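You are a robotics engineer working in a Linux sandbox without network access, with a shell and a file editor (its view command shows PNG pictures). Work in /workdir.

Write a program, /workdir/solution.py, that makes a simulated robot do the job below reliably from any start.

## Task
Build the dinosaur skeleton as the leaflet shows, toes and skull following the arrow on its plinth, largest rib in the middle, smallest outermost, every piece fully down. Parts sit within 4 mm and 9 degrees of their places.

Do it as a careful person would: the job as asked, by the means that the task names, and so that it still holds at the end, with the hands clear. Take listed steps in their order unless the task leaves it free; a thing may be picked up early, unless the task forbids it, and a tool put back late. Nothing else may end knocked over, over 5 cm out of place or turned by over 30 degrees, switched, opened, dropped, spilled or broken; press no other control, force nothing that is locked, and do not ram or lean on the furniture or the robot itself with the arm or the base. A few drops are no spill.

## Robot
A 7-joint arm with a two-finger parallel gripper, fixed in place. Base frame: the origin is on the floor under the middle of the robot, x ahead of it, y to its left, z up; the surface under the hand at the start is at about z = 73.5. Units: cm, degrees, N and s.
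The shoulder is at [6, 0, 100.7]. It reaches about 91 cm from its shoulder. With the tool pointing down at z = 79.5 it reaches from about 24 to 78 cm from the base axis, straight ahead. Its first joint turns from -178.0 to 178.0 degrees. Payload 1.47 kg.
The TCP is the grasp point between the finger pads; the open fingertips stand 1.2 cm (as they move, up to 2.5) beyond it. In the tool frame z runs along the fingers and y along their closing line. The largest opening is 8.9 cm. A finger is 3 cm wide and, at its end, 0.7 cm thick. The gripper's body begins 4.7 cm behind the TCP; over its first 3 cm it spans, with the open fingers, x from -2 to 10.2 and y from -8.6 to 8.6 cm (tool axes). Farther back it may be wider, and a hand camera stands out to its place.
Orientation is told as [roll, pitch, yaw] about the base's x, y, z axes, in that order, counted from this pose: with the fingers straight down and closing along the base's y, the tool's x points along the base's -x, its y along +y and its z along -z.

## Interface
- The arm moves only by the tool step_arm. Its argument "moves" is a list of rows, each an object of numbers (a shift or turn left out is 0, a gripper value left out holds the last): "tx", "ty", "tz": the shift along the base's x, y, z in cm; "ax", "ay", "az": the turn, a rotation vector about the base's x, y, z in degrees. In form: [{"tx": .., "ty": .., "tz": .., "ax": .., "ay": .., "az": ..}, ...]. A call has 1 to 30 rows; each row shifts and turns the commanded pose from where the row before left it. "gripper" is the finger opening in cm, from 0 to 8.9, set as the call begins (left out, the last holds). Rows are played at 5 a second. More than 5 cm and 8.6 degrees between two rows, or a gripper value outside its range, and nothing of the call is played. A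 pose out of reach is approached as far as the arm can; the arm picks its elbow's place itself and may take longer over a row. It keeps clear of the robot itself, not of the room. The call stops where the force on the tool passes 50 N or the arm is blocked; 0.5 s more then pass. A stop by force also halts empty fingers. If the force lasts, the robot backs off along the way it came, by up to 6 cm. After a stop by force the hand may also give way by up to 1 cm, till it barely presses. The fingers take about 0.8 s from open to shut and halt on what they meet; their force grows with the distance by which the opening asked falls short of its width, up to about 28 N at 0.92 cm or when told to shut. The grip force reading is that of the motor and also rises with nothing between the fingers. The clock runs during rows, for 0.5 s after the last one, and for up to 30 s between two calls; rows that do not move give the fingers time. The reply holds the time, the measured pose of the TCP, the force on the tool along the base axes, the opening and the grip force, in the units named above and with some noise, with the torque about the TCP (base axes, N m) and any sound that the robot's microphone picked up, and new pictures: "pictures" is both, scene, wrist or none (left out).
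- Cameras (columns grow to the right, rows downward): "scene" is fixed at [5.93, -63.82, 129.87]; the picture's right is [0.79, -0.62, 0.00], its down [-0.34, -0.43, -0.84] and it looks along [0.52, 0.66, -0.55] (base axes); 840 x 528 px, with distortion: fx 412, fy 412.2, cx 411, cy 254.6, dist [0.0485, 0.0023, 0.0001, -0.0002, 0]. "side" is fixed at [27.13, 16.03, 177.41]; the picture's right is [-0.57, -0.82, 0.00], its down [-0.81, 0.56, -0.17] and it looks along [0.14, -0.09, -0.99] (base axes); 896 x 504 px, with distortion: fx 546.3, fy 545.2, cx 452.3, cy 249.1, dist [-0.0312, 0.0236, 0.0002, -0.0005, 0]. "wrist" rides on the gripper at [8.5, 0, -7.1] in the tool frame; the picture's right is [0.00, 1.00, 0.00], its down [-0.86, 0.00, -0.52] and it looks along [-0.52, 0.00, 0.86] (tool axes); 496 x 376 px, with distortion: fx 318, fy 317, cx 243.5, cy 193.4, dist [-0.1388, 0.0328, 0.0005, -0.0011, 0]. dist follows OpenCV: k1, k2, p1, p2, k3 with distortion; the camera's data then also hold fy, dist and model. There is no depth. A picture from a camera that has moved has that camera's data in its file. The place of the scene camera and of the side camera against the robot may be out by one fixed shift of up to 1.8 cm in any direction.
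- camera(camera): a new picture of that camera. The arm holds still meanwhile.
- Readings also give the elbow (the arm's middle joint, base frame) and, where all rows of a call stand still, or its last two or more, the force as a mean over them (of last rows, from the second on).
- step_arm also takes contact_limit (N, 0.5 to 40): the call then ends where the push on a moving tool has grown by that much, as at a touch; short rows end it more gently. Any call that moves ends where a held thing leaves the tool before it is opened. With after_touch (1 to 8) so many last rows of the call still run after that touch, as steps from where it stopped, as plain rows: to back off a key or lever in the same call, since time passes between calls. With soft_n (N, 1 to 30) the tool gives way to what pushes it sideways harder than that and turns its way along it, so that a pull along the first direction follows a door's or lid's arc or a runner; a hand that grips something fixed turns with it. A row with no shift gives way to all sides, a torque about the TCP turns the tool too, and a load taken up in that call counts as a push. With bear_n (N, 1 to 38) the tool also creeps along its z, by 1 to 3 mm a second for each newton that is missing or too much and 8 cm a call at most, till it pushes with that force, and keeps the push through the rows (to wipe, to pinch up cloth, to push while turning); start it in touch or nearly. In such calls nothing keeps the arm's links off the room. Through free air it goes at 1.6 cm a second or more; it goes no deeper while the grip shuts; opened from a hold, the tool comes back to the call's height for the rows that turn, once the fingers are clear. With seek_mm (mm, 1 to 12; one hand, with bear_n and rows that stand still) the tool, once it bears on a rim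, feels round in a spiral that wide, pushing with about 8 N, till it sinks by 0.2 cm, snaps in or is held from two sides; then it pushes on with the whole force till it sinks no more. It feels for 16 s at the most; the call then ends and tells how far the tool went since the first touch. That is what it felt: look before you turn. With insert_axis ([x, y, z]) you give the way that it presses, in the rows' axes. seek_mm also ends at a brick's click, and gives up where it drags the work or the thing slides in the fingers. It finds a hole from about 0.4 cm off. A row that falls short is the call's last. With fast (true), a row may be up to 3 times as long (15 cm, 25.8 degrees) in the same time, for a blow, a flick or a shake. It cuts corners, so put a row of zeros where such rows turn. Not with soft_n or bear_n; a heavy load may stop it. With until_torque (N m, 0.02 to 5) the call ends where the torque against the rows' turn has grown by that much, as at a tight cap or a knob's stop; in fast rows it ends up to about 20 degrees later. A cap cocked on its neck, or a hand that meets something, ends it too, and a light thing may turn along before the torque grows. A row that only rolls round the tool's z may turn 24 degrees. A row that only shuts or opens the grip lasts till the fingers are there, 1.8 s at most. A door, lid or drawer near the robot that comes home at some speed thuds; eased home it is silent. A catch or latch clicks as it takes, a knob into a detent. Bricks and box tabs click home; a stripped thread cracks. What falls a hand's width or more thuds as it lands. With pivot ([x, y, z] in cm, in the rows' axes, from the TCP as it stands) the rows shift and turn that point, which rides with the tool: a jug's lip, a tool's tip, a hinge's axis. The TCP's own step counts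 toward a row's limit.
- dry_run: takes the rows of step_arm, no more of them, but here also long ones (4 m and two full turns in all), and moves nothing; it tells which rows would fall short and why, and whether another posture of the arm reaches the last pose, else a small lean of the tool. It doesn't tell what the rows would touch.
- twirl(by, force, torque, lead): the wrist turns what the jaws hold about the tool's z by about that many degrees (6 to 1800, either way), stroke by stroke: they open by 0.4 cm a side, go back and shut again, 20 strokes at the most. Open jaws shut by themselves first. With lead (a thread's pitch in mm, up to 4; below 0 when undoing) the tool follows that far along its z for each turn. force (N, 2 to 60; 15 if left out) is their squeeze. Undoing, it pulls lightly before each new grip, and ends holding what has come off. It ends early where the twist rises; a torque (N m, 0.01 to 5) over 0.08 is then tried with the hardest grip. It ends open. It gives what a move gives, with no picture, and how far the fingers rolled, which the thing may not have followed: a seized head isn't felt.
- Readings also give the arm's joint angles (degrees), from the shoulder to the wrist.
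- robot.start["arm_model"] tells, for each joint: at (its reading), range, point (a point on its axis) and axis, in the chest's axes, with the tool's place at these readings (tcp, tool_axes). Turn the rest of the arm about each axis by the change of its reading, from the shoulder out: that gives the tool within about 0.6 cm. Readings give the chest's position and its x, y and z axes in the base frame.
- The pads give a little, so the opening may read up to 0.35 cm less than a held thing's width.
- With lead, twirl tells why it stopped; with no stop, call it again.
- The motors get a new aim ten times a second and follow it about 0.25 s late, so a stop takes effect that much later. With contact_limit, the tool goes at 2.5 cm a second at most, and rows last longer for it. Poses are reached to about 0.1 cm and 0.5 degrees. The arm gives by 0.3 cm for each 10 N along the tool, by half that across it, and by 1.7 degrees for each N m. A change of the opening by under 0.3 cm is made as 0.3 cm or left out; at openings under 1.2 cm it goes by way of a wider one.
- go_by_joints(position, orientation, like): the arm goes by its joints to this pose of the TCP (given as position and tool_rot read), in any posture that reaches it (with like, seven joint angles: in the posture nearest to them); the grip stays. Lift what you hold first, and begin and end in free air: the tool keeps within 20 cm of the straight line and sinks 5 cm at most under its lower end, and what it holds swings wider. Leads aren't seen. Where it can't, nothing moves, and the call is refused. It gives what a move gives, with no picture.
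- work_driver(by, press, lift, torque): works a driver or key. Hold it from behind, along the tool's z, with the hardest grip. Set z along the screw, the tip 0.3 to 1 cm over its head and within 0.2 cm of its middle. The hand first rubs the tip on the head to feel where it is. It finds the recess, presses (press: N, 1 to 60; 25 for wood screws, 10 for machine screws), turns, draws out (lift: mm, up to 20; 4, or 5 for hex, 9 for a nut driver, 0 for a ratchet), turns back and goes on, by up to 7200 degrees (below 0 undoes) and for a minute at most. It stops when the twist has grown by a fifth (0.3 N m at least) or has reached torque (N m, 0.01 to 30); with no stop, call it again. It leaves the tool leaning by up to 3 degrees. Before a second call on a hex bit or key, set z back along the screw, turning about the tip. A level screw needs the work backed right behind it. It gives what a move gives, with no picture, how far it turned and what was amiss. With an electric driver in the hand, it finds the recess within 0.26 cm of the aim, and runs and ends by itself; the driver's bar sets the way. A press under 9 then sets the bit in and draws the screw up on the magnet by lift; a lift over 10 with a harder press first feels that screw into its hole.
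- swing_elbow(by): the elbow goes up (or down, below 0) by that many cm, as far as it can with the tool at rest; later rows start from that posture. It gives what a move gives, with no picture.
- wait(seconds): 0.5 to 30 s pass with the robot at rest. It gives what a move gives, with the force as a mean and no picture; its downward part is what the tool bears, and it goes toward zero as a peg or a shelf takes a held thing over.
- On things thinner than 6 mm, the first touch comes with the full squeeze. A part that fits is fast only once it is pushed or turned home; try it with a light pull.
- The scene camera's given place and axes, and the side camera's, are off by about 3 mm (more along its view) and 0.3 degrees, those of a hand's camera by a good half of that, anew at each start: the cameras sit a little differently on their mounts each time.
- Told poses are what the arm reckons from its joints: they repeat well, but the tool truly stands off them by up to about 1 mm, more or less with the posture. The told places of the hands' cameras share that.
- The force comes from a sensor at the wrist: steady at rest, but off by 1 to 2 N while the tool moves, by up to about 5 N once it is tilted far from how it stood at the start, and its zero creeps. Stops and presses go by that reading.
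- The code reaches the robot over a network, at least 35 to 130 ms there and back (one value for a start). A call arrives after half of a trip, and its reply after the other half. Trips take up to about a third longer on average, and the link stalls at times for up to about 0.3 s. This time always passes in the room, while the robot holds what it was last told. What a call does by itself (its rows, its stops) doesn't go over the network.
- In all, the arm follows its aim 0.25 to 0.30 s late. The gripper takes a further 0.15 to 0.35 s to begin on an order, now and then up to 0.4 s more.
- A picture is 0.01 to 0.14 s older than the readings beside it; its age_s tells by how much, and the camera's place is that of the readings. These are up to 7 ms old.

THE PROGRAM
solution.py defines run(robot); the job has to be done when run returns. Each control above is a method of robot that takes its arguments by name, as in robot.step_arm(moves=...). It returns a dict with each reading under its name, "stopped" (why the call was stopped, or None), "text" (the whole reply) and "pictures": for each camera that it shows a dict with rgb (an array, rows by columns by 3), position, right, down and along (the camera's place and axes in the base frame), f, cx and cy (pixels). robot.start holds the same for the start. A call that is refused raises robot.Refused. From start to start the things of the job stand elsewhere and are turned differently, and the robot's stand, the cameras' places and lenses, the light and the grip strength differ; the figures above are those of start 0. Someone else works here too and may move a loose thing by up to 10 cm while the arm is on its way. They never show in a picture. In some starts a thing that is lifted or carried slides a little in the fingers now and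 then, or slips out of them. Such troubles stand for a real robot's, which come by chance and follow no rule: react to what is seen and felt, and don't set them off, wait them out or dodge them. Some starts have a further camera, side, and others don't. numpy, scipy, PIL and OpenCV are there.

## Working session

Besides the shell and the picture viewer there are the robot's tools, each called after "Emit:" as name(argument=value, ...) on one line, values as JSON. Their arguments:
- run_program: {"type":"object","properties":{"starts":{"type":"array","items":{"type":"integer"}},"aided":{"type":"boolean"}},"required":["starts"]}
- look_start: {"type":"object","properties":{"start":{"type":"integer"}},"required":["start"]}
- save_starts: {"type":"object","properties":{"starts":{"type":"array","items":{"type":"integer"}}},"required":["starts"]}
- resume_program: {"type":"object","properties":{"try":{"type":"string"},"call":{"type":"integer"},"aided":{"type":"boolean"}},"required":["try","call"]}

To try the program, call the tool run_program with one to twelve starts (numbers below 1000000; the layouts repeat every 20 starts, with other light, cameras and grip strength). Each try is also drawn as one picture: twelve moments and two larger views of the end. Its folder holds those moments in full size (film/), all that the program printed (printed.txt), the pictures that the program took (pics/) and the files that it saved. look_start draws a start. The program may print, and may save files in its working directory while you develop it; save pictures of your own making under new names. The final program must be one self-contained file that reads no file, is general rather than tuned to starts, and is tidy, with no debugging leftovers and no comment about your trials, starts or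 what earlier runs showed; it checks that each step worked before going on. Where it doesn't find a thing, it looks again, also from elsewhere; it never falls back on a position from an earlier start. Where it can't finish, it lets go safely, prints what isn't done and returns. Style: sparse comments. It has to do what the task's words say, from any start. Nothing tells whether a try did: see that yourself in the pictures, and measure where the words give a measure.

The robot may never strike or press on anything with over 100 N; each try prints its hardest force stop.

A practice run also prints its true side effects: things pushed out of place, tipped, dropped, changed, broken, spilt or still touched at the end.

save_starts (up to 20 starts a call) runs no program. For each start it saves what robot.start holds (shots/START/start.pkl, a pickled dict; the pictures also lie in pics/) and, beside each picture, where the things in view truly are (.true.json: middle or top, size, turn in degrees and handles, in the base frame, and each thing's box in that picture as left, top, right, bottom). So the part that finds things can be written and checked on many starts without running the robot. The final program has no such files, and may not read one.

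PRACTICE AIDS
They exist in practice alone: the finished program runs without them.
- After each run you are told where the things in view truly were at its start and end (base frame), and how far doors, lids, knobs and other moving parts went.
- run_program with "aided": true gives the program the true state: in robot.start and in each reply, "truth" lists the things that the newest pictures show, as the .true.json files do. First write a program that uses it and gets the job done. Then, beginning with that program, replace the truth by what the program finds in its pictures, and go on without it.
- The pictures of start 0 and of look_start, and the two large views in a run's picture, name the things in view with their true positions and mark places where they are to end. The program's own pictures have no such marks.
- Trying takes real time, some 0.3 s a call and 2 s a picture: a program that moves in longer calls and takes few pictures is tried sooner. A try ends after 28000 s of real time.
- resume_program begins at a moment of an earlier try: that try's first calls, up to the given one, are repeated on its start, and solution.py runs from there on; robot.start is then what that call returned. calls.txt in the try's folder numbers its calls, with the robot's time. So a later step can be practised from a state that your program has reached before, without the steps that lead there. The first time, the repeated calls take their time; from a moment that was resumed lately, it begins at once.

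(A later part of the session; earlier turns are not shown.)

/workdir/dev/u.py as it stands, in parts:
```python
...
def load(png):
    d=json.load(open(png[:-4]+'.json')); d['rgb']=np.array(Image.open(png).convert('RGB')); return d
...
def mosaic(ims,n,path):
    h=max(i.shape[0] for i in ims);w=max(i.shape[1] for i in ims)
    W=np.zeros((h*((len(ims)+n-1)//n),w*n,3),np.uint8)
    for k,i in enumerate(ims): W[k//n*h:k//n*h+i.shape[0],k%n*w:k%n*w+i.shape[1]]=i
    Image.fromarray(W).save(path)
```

View /workdir/pics/a.png

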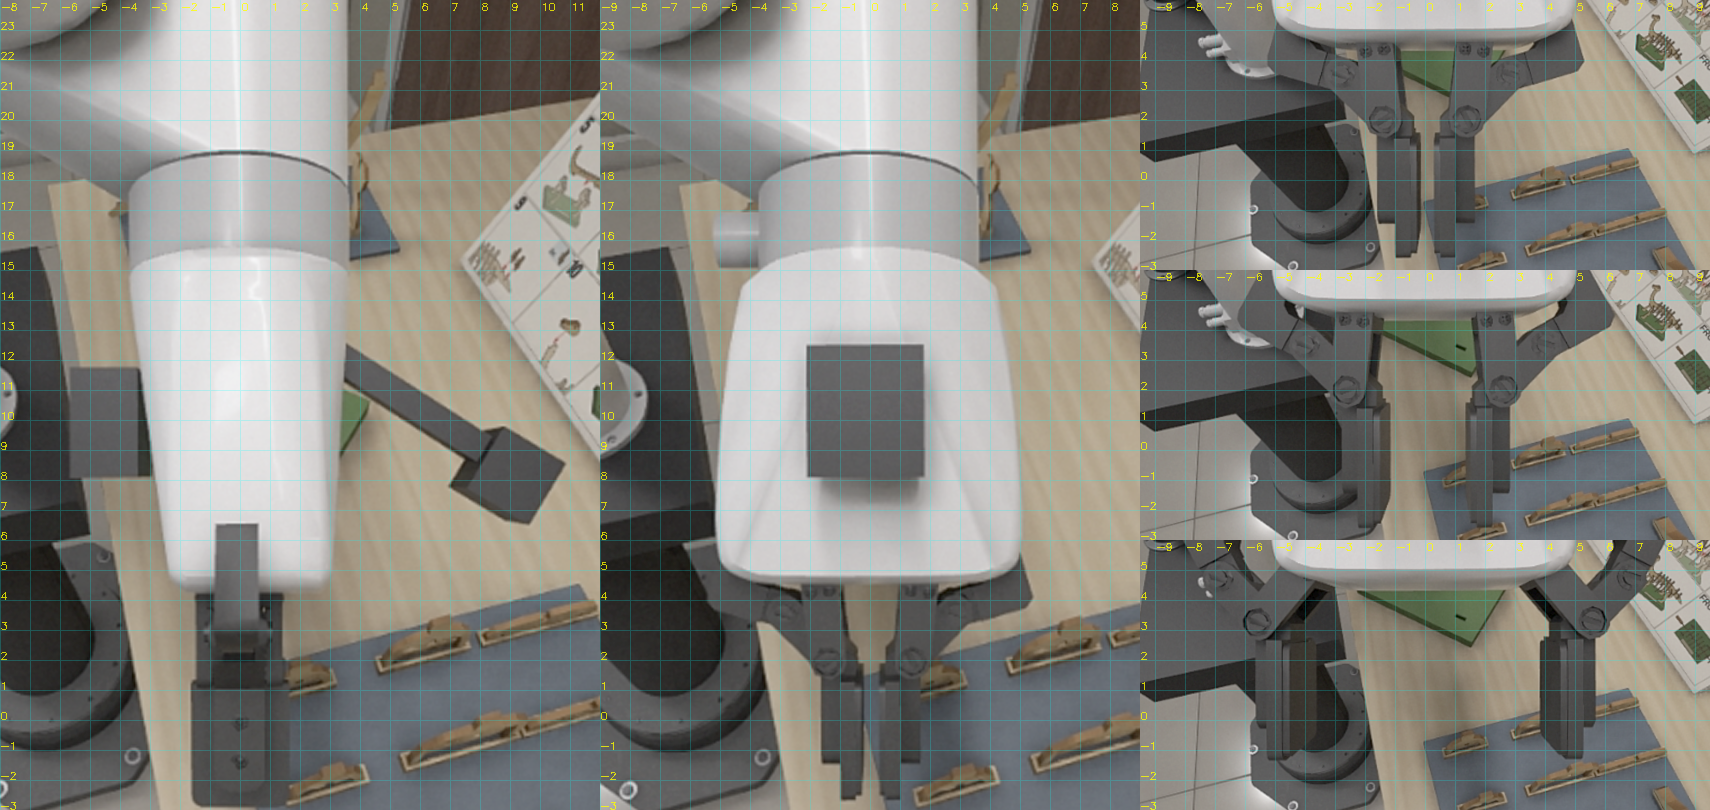

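```bash
cd /workdir && ls -la . dev runs && cat dev/u.py && cat dev/xlib.py
```

```text
.:
total 40
drwxr-xr-x  7 agent agent 4096 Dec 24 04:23 .
drwxr-xr-x 22 root  root  4096 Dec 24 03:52 ..
drwxr-xr-x  2 agent agent 4096 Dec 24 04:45 dev
drwxr-xr-x  2 agent agent 4096 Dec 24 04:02 pics
drwxr-xr-x 17 agent agent 4096 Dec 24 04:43 runs
drwxr-xr-x 22 agent agent 4096 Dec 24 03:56 shots
-rw-r--r--  1 agent agent 4542 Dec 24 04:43 solution.py
drwxr-xr-x  3 agent agent 4096 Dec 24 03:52 start0

dev:
total 56
drwxr-xr-x 2 agent agent 4096 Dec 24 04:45 .
drwxr-xr-x 7 agent agent 4096 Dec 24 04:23 ..
-rw-r--r-- 1 agent agent 5882 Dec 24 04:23 aid1.py
-rw-r--r-- 1 agent agent  712 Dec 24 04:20 m1.py
-rw-r--r-- 1 agent agent 1440 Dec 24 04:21 m2.py
-rw-r--r-- 1 agent agent 1837 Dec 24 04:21 m3.py
-rw-r--r-- 1 agent agent  712 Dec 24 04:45 m4.py
-rw-r--r-- 1 agent agent  152 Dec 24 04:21 off.npy
-rw-r--r-- 1 agent agent  749 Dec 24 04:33 sum1.py
-rw-r--r-- 1 agent agent  816 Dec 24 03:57 tab.py
-rw-r--r-- 1 agent agent 1146 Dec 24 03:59 tab2.py
-rw-r--r-- 1 agent agent 2259 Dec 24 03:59 u.py
-rw-r--r-- 1 agent agent 2716 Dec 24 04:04 xlib.py

runs:
total 68
drwxr-xr-x 17 agent agent 4096 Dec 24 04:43 .
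drwxr-xr-x  7 agent agent 4096 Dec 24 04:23 ..
drwxr-xr-x  3 agent agent 4096 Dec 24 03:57 002_start1
drwxr-xr-x  4 agent agent 4096 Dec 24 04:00 003_start0
drwxr-xr-x  4 agent agent 4096 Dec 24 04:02 004_start0
drwxr-xr-x  4 agent agent 4096 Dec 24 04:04 005_start0
drwxr-xr-x  4 agent agent 4096 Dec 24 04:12 006_start11
drwxr-xr-x  4 agent agent 4096 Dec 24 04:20 007_start11
drwxr-xr-x  4 agent agent 4096 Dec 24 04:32 008_start0
drwxr-xr-x  4 agent agent 4096 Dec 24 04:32 008_start1
drwxr-xr-x  4 agent agent 4096 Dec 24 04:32 008_start2
drwxr-xr-x  4 agent agent 4096 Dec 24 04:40 009_start0
drwxr-xr-x  4 agent agent 4096 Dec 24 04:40 009_start2
drwxr-xr-x  4 agent agent 4096 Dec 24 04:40 009_start20
drwxr-xr-x  4 agent agent 4096 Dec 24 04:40 009_start22
drwxr-xr-x  4 agent agent 4096 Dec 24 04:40 009_start40
drwxr-xr-x  4 agent agent 4096 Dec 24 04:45 010_start11
import numpy as np, json, cv2, pickle, glob, os
from PIL import Image
np.set_printoptions(precision=3,suppress=True,linewidth=200)
def load(png):
    d=json.load(open(png[:-4]+'.json')); d['rgb']=np.array(Image.open(png).convert('RGB')); return d
def KD(c): return np.array([[c['f'],0,c['cx']],[0,c.get('fy',c['f']),c['cy']],[0,0,1.]]),np.array(c.get('dist',[0]*5),float)
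def RC(c):
    R=np.array([c['right'],c['down'],c['along']],float); u,s,v=np.linalg.svd(R); return u@v,np.array(c['position'],float)
def proj(c,P):
    R,C=RC(c);K,D=KD(c); q=(np.asarray(P,float)-C)@R.T
    x=q[...,0]/q[...,2];y=q[...,1]/q[...,2];r=x*x+y*y;k=1+D[0]*r+D[1]*r*r+D[4]*r**3
    return np.stack([K[0,0]*(x*k+2*D[2]*x*y+D[3]*(r+2*x*x))+K[0,2],K[1,1]*(y*k+D[2]*(r+2*y*y)+2*D[3]*x*y)+K[1,2]],-1)
def ray(c,uv):
    R,C=RC(c);K,D=KD(c); p=cv2.undistortPoints(np.array(uv,float).reshape(-1,1,2),K,D).reshape(-1,2)
    d=np.c_[p,np.ones(len(p))]@R; return C,d/np.linalg.norm(d,axis=1)[:,None]
def onz(c,uv,z):
    C,d=ray(c,uv); return C+d*((z-C[2])/d[:,2])[:,None]
def tri(*cu):
    A=np.zeros((3,3));b=np.zeros(3)
    for c,uv in cu:
        C,d=ray(c,[uv]);M=np.eye(3)-np.outer(d[0],d[0]);A+=M;b+=M@C
    return np.linalg.solve(A,b)
def rect(c,O,U,V,ur,vr,s=40,grid=1.0):
    u=np.arange(ur[0],ur[1],1/s);v=np.arange(vr[1],vr[0],-1/s)
    P=np.asarray(O)+u[None,:,None]*np.asarray(U)+v[:,None,None]*np.asarray(V)
    m=proj(c,P).astype(np.float32)
    im=cv2.remap(c['rgb'],m[...,0],m[...,1],cv2.INTER_CUBIC)
    if grid:
        im=(255*(im/255.)**0.7).astype(np.uint8)
        o=im.copy()
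        for a in np.arange(np.ceil(ur[0]),ur[1],grid):
            x=int(round((a-ur[0])*s));cv2.line(o,(x,0),(x,9999),(0,255,255),1);cv2.putText(im,'%g'%a,(x+1,10),0,.35,(255,255,0))
        for a in np.arange(np.ceil(vr[0]),vr[1],grid):
            y=int(round((vr[1]-a)*s));cv2.line(o,(0,y),(9999,y),(0,255,255),1);cv2.putText(im,'%g'%a,(0,y-1),0,.35,(255,255,0))
        im=cv2.addWeighted(im,.78,o,.22,0)
    return im
def mosaic(ims,n,path):
    h=max(i.shape[0] for i in ims);w=max(i.shape[1] for i in ims)
    W=np.zeros((h*((len(ims)+n-1)//n),w*n,3),np.uint8)
    for k,i in enumerate(ims): W[k//n*h:k//n*h+i.shape[0],k%n*w:k%n*w+i.shape[1]]=i
    Image.fromarray(W).save(path)
import numpy as np, pickle
from scipy.spatial.transform import Rotation as Rot
R0=np.diag([-1.,1,-1])
class Arm:
    def __init__(s,robot):
        s.r=robot; s.last=robot.start; s.sync(); s.log=[]
    def sync(s):
        s.p=np.array(s.last['position'],float); s.R=Rot.from_euler('xyz',s.last['tool_rot'],degrees=True)
    def go(s,p=None,R=None,step=4.5,ang=8,show=True,hold=0,**k):
        p=s.p if p is None else np.array(p,float); R=s.R if R is None else R
        d=p-s.p; w=(R*s.R.inv()).as_rotvec(degrees=True)
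        n=max(1,int(np.ceil(max(np.linalg.norm(d)/step,np.linalg.norm(w)/ang))))
        rows=[dict(zip(('tx','ty','tz','ax','ay','az'),map(float,np.r_[d,w]/n)))]*n+[{'tx':0.}]*hold
        while rows:
            s.last=s.r.step_arm(moves=rows[:30],**k); rows=rows[30:]
            if s.last['stopped']: break
        s.p,s.R=p,R
        L=s.last
        if show: print('go',p.round(2),R.as_euler('xyz',degrees=True).round(1),'->',L['position'],L['tool_rot'],'F',L['ft_force'],L['torque'],'g',L['grip_width'],L['grasp_force'],L['joint angles'],L['stopped'])
        if s.last['stopped'] or np.linalg.norm(np.array(L['position'])-p)>0.6: s.sync(); print(L['text'])
        return s.last
    def jgo(s,p,R,like=None):
        k={} if like is None else {'like':list(map(float,like))}
        s.last=s.r.go_by_joints(position=list(map(float,p)),orientation=list(map(float,R.as_euler('xyz',degrees=True))),**k)
        print('jgo',s.last['text']); s.sync()
    def pic(s,cam='wrist'):
        return s.r.camera(camera=cam)['pictures'][cam]
def ori(yaw,pitch=0): return Rot.from_euler('xyz',[0,pitch,yaw],degrees=True)
def campose(target,R,dist,up=0):
    M=R.as_matrix()@R0
    a=np.radians(31.1-up)
    d=M@np.array([-np.sin(a),0,np.cos(a)])
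    return np.array(target)-dist*d-M@np.array([8.5,0,-7.1])
def nat(p,yaw):
    j1=np.degrees(np.arctan2(p[1],p[0]-6)); return [j1,10,0,100,0,70,(360+j1-yaw)%360-180]
LA=np.array([[-10.5,.2],[-3.5,.2],[3.5,.06],[10.5,.06],[-.21,8.5]])
LB=np.array([[9.8,7],[9.8,0],[-10,7],[-10,-7],[0,0],[0,7],[-10,0],[-2.5,-7],[4,-7],[11,-6.355]])
def fit2(L,P):
    a=L-L.mean(0);b=P-P.mean(0);th=np.arctan2((a[:,0]*b[:,1]-a[:,1]*b[:,0]).sum(),(a*b).sum())
    R=np.array([[np.cos(th),-np.sin(th)],[np.sin(th),np.cos(th)]]);o=P.mean(0)-R@L.mean(0)
    return np.array([o[0],o[1],np.degrees(th)])
def at(F,x,y,z):
    c,s=np.cos(np.radians(F[2])),np.sin(np.radians(F[2]));return np.array([F[0]+c*x-s*y,F[1]+s*x+c*y,z])
def racks(T):
    a=[t for t in T if 'leg' in t['name'] or t['name']=='backbone']
    b=[t for t in T if t not in a and 'plinth' not in t['name']]
    return fit2(LA,np.array([t['centre'][:2] for t in a])),fit2(LB,np.array([t['centre'][:2] for t in b]))
```

```bash
cd /workdir && cat dev/aid1.py && ls shots/0 shots/0/pics && cat shots/0/pics/000_side.true.json | head -c 5000
```

```text
import numpy as np, pickle
from scipy.spatial.transform import Rotation as Rot
LA=np.array([[-10.5,.2],[-3.5,.2],[3.5,.05],[10.5,.05],[-.2,8.5]])
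LB=np.array([[9.8,7],[9.8,0],[-10,7],[-10,-7],[0,0],[0,7],[-10,0],[-2.5,-7],[4,-7],[11,-6.355]])
def fit2(L,P):
    a=L-L.mean(0);b=P-P.mean(0);th=np.arctan2((a[:,0]*b[:,1]-a[:,1]*b[:,0]).sum(),(a*b).sum())
    R=np.array([[np.cos(th),-np.sin(th)],[np.sin(th),np.cos(th)]]);o=P.mean(0)-R@L.mean(0)
    return np.array([o[0],o[1],np.degrees(th)])
def at(F,x,y,z):
    c,s=np.cos(np.radians(F[2])),np.sin(np.radians(F[2]));return np.array([F[0]+c*x-s*y,F[1]+s*x+c*y,z])
def racks(T):
    a=[t for t in T if 'leg' in t['name'] or t['name']=='backbone']
    b=[t for t in T if t not in a and 'plinth' not in t['name']]
    return fit2(LA,np.array([t['centre'][:2] for t in a])),fit2(LB,np.array([t['centre'][:2] for t in b]))
def ori(yaw,pitch=0): return Rot.from_euler('xyz',[0,pitch,yaw],degrees=True)
def nat(p,yaw):
    j1=np.degrees(np.arctan2(p[1],p[0]-6)); return [j1,10,0,100,0,70,(360+j1-yaw)%360-180]
class Arm:
    def __init__(s,robot): s.r=robot; s.last=robot.start; s.log=[]
    p=property(lambda s:np.array(s.last['position'],float))
    R=property(lambda s:Rot.from_euler('xyz',s.last['tool_rot'],degrees=True))
    def go(s,p=None,R=None,step=4.5,ang=8,hold=0,tag='',**k):
        p=s.p if p is None else np.array(p,float); R=s.R if R is None else R
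        d=p-s.p; w=(R*s.R.inv()).as_rotvec(degrees=True)
        n=max(1,int(np.ceil(max(np.linalg.norm(d)/step,np.linalg.norm(w)/ang))))
        rows=[dict(zip(('tx','ty','tz','ax','ay','az'),map(float,np.r_[d,w]/n)))]*n+[{'tx':0.}]*hold
        while rows:
            s.last=s.r.step_arm(moves=rows[:30],**k); rows=rows[30:]
            if s.last['stopped']: break
        s.show(tag,p,R)
    def show(s,tag,p,R):
        L=s.last
        ex=[l for l in L['text'].split('\n') if l.split(':')[0] not in('time_s','position','tool_rot','ft_force','torque','grip_width','grasp_force','joint angles','elbow','chest position','chest axes',"joints allow a turn about the tool's z of")]
        print(L['time_s'],tag,'err',(s.p-p).round(2),(s.R*R.inv()).as_rotvec(degrees=True).round(1),'F',L['ft_force'],L['torque'],'g',L['grip_width'],L['grasp_force'],[e[:150] for e in ex])
    def jgo(s,p,yaw):
        s.last=s.r.go_by_joints(position=list(map(float,p)),orientation=[0.,0.,float((yaw+180)%360-180)],like=list(map(float,nat(p,yaw))))
        s.show('jgo %s'%s.last['joint angles'],p,ori(yaw))
    def pic(s,tag):
        r=s.r.camera(camera='wrist'); s.log.append(dict(tag=tag,pic=r['pictures']['wrist'],p=s.p,rot=s.last['tool_rot'],g=s.last['grip_width'],truth=r['truth'])); return r['truth']
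def run(robot):
    a=Arm(robot)
    try: job(a,robot)
    finally: pickle.dump(a.log,open('log.pkl','wb'))
def job(a,robot):
    T=robot.start['truth']; A,B=racks(T); P=np.r_[T[0]['centre'][:2],T[0]['yaw']+180]
    items=[('thin leg',A,(-10.5,0,90),83.6,(7,3.4,0),83.6,1.2),('thin leg',A,(-3.5,0,90),83.6,(7,-3.4,0),83.6,1.2),
     ('thick leg',A,(3.5,0,90),83.6,(-7,3.4,0),83.6,1.2),('thick leg',A,(10.5,0,90),83.6,(-7,-3.4,0),83.6,1.2),
     ('cross bar',B,(9.8,7,0),77.9,(7,0,90),84.9,2),('cross bar',B,(9.8,0,0),77.9,(-7,0,90),84.9,2),
     ('backbone',A,(1.3,8.5,0),80.6,(0,0,0),85.8,2),
     ('large rib',B,(0,0,0),83.9,(0,0,90),88.3,2),('medium rib',B,(0,7,0),82.8,(2.3,0,90),88.3,2),('medium rib',B,(-10,-7,0),82.8,(-2.3,0,90),88.3,2),
     ('small rib',B,(-10,7,0),81.7,(4.6,0,90),88.3,2),('small rib',B,(-10,0,0),81.7,(-4.6,0,90),88.3,2),
     ('tail bone',B,(-2.5,-7,0),78.7,(-12.8,0,90),85.6,1.8),('tail bone',B,(4,-7,0),78.7,(-10,0,90),86.8,1.8),
     ('skull',B,(11,-7,90),79.0,(14,0,0),94.6,1.4)]
    for name,F,src,zs,dst,zd,depth in items:
        print('=====',name)
        def look(tag):
            nonlocal P
            T=a.pic((name,tag))
            for t in T:
                if 'plinth' in t['name']:
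                    Q=np.r_[t['centre'][:2],t['yaw']+180]
                    if abs(Q-P).max()>0: print('PLINTH MOVED',P,Q)
                    P=Q
            c=[t for t in T if t['name']==name]
            if c:
                t=min(c,key=lambda t:np.linalg.norm(t['centre']-a.p)); print('  TRUE',tag,a.R.inv().apply(t['centre']-a.p).round(2),t['centre'],t['yaw'],t['tilt'],t['foot_top_z'])
        p=at(F,src[0],src[1],zs); q=at(P,dst[0],dst[1],zd)
        opts=[(0,0),(180,180)]+([(0,180),(180,0)] if dst[2]==90 else [])
        f,g=min(opts,key=lambda o:abs(nat(p,F[2]+src[2]+o[0])[6])**4+abs(nat(q,P[2]+dst[2]+o[1])[6])**4)
        y0=F[2]+src[2]+f
        a.jgo([p[0],p[1],100],y0)
        R=ori(y0)
        a.go(p+[0,0,3],R,gripper=3 if name=='skull' else 2,tag='pre'); look('pre')
        a.go(p+[0,0,.3],R,step=1,tag='down'); a.go(p,R,tag='down'); a.go(p,R,tag='down'); a.go(gripper=0,hold=4,tag='shut'); off=a.p-p
        a.go(p+[0,0,2.5],step=.6,tag='lift'); look('lifted'); a.go([p[0],p[1],102],tag='up')
        a.jgo([q[0],q[1],102],P[2]+dst[2]+g)
        look('over')
        if a.last['grip_width']<.2:
            print('LOST'); a.go(gripper=8.9,hold=4)
            for c in('scene','side'): print(robot.camera(camera=c)['truth'])
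            continue
        q=at(P,dst[0],dst[1],zd); R=ori(P[2]+dst[2]+g)
        a.go(q+[0,0,depth+2],R,step=3,tag='hover'); a.go(q+[0,0,depth+.7],R,tag='hover'); look('hover')
        q=at(P,dst[0],dst[1],zd); R=ori(P[2]+dst[2]+g)
        a.go(q+[0,0,depth+.3],R,tag='hover')
        a.go(q-[0,0,.3],R,step=.15,contact_limit=5,tag='insert')
        print('  seat',(a.p-q).round(2),off.round(2))
        a.go(a.p-[0,0,.3],step=.1,hold=2,tag='push')
        print('  seat',(a.p-q).round(2))
        a.go(a.p+[0,0,.3],hold=1,tag='ease')
        a.go(gripper=2.6 if name=='skull' else 1.3,hold=4,tag='open')
        a.go(a.p+[0,0,3.5],step=1,tag='off'); look('done'); a.go([q[0],q[1],101],tag='up')
shots/0:
pics
start.pkl

shots/0/pics:
000_scene.json
000_scene.png
000_scene.true.json
000_side.json
000_side.png
000_side.true.json
000_wrist.json
000_wrist.png
000_wrist.true.json
{"time_s": 0.0, "things": [{"name": "dinosaur plinth", "centre": [39.3, 2.8, 74.5], "size": [21.0, 13.0, 2.0], "yaw": 2.0, "tilt": 0, "foot_top_z": [73.5, 75.5], "box": [418, 189, 540, 317]}, {"name": "thin leg", "centre": [33.6, 29.0, 78.8], "size": [3.0, 0.5, 9.0], "yaw": -87.0, "tilt": 0, "foot_top_z": [74.3, 83.3], "box": [367, 352, 385, 363]}, {"name": "thin leg", "centre": [40.6, 29.4, 78.8], "size": [3.0, 0.5, 9.0], "yaw": -87.0, "tilt": 0, "foot_top_z": [74.3, 83.3], "box": [343, 319, 362, 332]}, {"name": "thick leg", "centre": [47.6, 29.5, 78.8], "size": [4.1, 0.5, 9.0], "yaw": -87.0, "tilt": 0, "foot_top_z": [74.3, 83.3], "box": [318, 284, 341, 303]}, {"name": "thick leg", "centre": [54.6, 29.9, 78.8], "size": [4.1, 0.5, 9.0], "yaw": -87.0, "tilt": 0, "foot_top_z": [74.3, 83.3], "box": [295, 253, 320, 273]}, {"name": "cross bar", "centre": [55.3, -20.6, 75.6], "size": [0.5, 9.4, 2.6], "yaw": -98.0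, "tilt": 0, "foot_top_z": [74.3, 76.9], "box": [517, 99, 543, 141]}, {"name": "cross bar", "centre": [54.3, -27.5, 75.6], "size": [0.5, 9.4, 2.6], "yaw": -98.0, "tilt": 0, "foot_top_z": [74.3, 76.9], "box": [548, 84, 574, 127]}, {"name": "backbone", "centre": [43.5, 37.8, 81.2], "size": [32.0, 0.5, 12.6], "yaw": -177.0, "tilt": 0, "foot_top_z": [74.9, 87.5], "box": [236, 262, 361, 412]}, {"name": "small rib", "centre": [35.6, -18.0, 77.6], "size": [0.5, 5.4, 6.6], "yaw": -98.0, "tilt": 0, "foot_top_z": [74.3, 80.9], "box": [571, 193, 589, 220]}, {"name": "medium rib", "centre": [33.8, -31.9, 78.1], "size": [0.5, 6.8, 7.7], "yaw": -98.0, "tilt": 0, "foot_top_z": [74.3, 82.0], "box": [632, 156, 658, 191]}, {"name": "large rib", "centre": [44.6, -26.2, 78.7], "size": [0.5, 8.2, 8.8], "yaw": -98.0, "tilt": 0, "foot_top_z": [74.3, 83.1], "box": [574, 123, 601, 165]}, {"name": "medium rib", "centre": [45.5, -19.3, 78.1], "size": [0.5, 6.8, 7.7], "yaw": -98.0, "tilt": 0, "foot_top_z": [74.3, 82.0], "box": [545, 143, 566, 178]}, {"name": "small rib", "centre": [34.7, -24.9, 77.6], "size": [0.5, 5.4, 6.6], "yaw": -98.0, "tilt": 0, "foot_top_z": [74.3, 80.9], "box": [603, 178, 623, 204]}, {"name": "tail bone", "centre": [41.2, -32.9, 76.1], "size": [0.5, 3.4, 3.6], "yaw": -98.0, "tilt": 0, "foot_top_z": [74.3, 77.9], "box": [617, 133, 629, 150]}, {"name": "tail bone", "centre": [47.7, -33.7, 76.1], "size": [0.5, 3.4, 3.6], "yaw": -98.0, "tilt": 0, "foot_top_z": [74.3, 77.9], "box": [601, 106, 613, 122]}, {"name": "skull", "centre": [54.7, -34.0, 77.0], "size": [5.2, 1.5, 2.6], "yaw": -98.0, "tilt": 4, "foot_top_z": [75.5, 78.4], "box": [574, 73, 602, 94]}]}
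```

View /workdir/start0/pics/000_side.png

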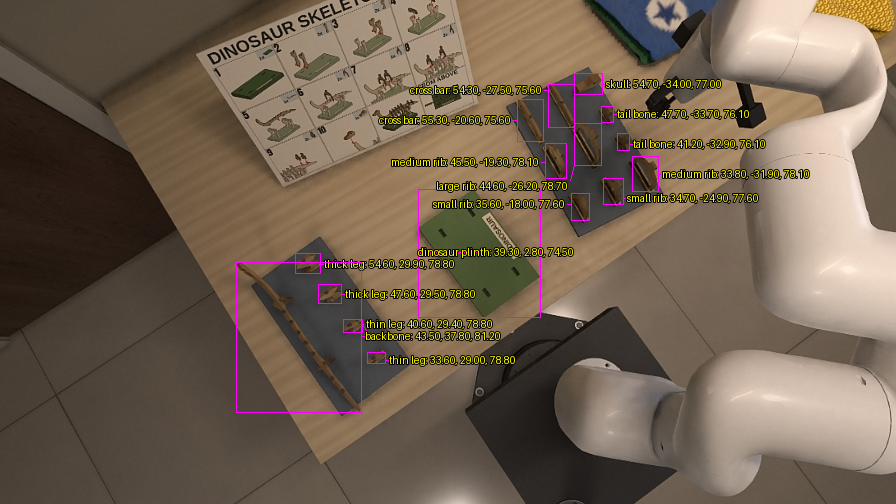

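View /workdir/start0/pics/000_scene.png

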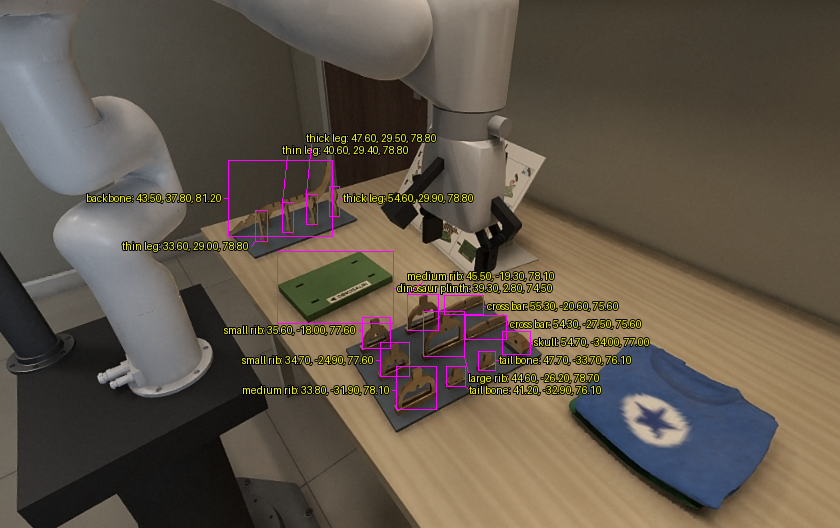

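```bash
cd /workdir && cat > dev/v1.py <<'E'
import sys; sys.path.insert(0,'dev')
from u import *
L=pickle.load(open('runs/008_start1/log.pkl','rb'))
print(len(L))
idx=[0,3,4,20,23,24,30,33,34,35,38,39]
mosaic([L[i]['pic']['rgb'] for i in idx],3,'pics/v1.png')
print([L[i]['tag'] for i in idx])
ims=[cv2.resize(load('shots/%d/pics/000_side.png'%i)['rgb'],None,fx=.45,fy=.45,interpolation=cv2.INTER_AREA) for i in range(20)]
mosaic(ims,4,'pics/v2.png')
E
python3 dev/v1.py
```

```text
75
[('thin leg', 'pre'), ('thin leg', 'hover'), ('thin leg', 'done'), ('cross bar', 'pre'), ('cross bar', 'hover'), ('cross bar', 'done'), ('backbone', 'pre'), ('backbone', 'hover'), ('backbone', 'done'), ('large rib', 'pre'), ('large rib', 'hover'), ('large rib', 'done')]
```

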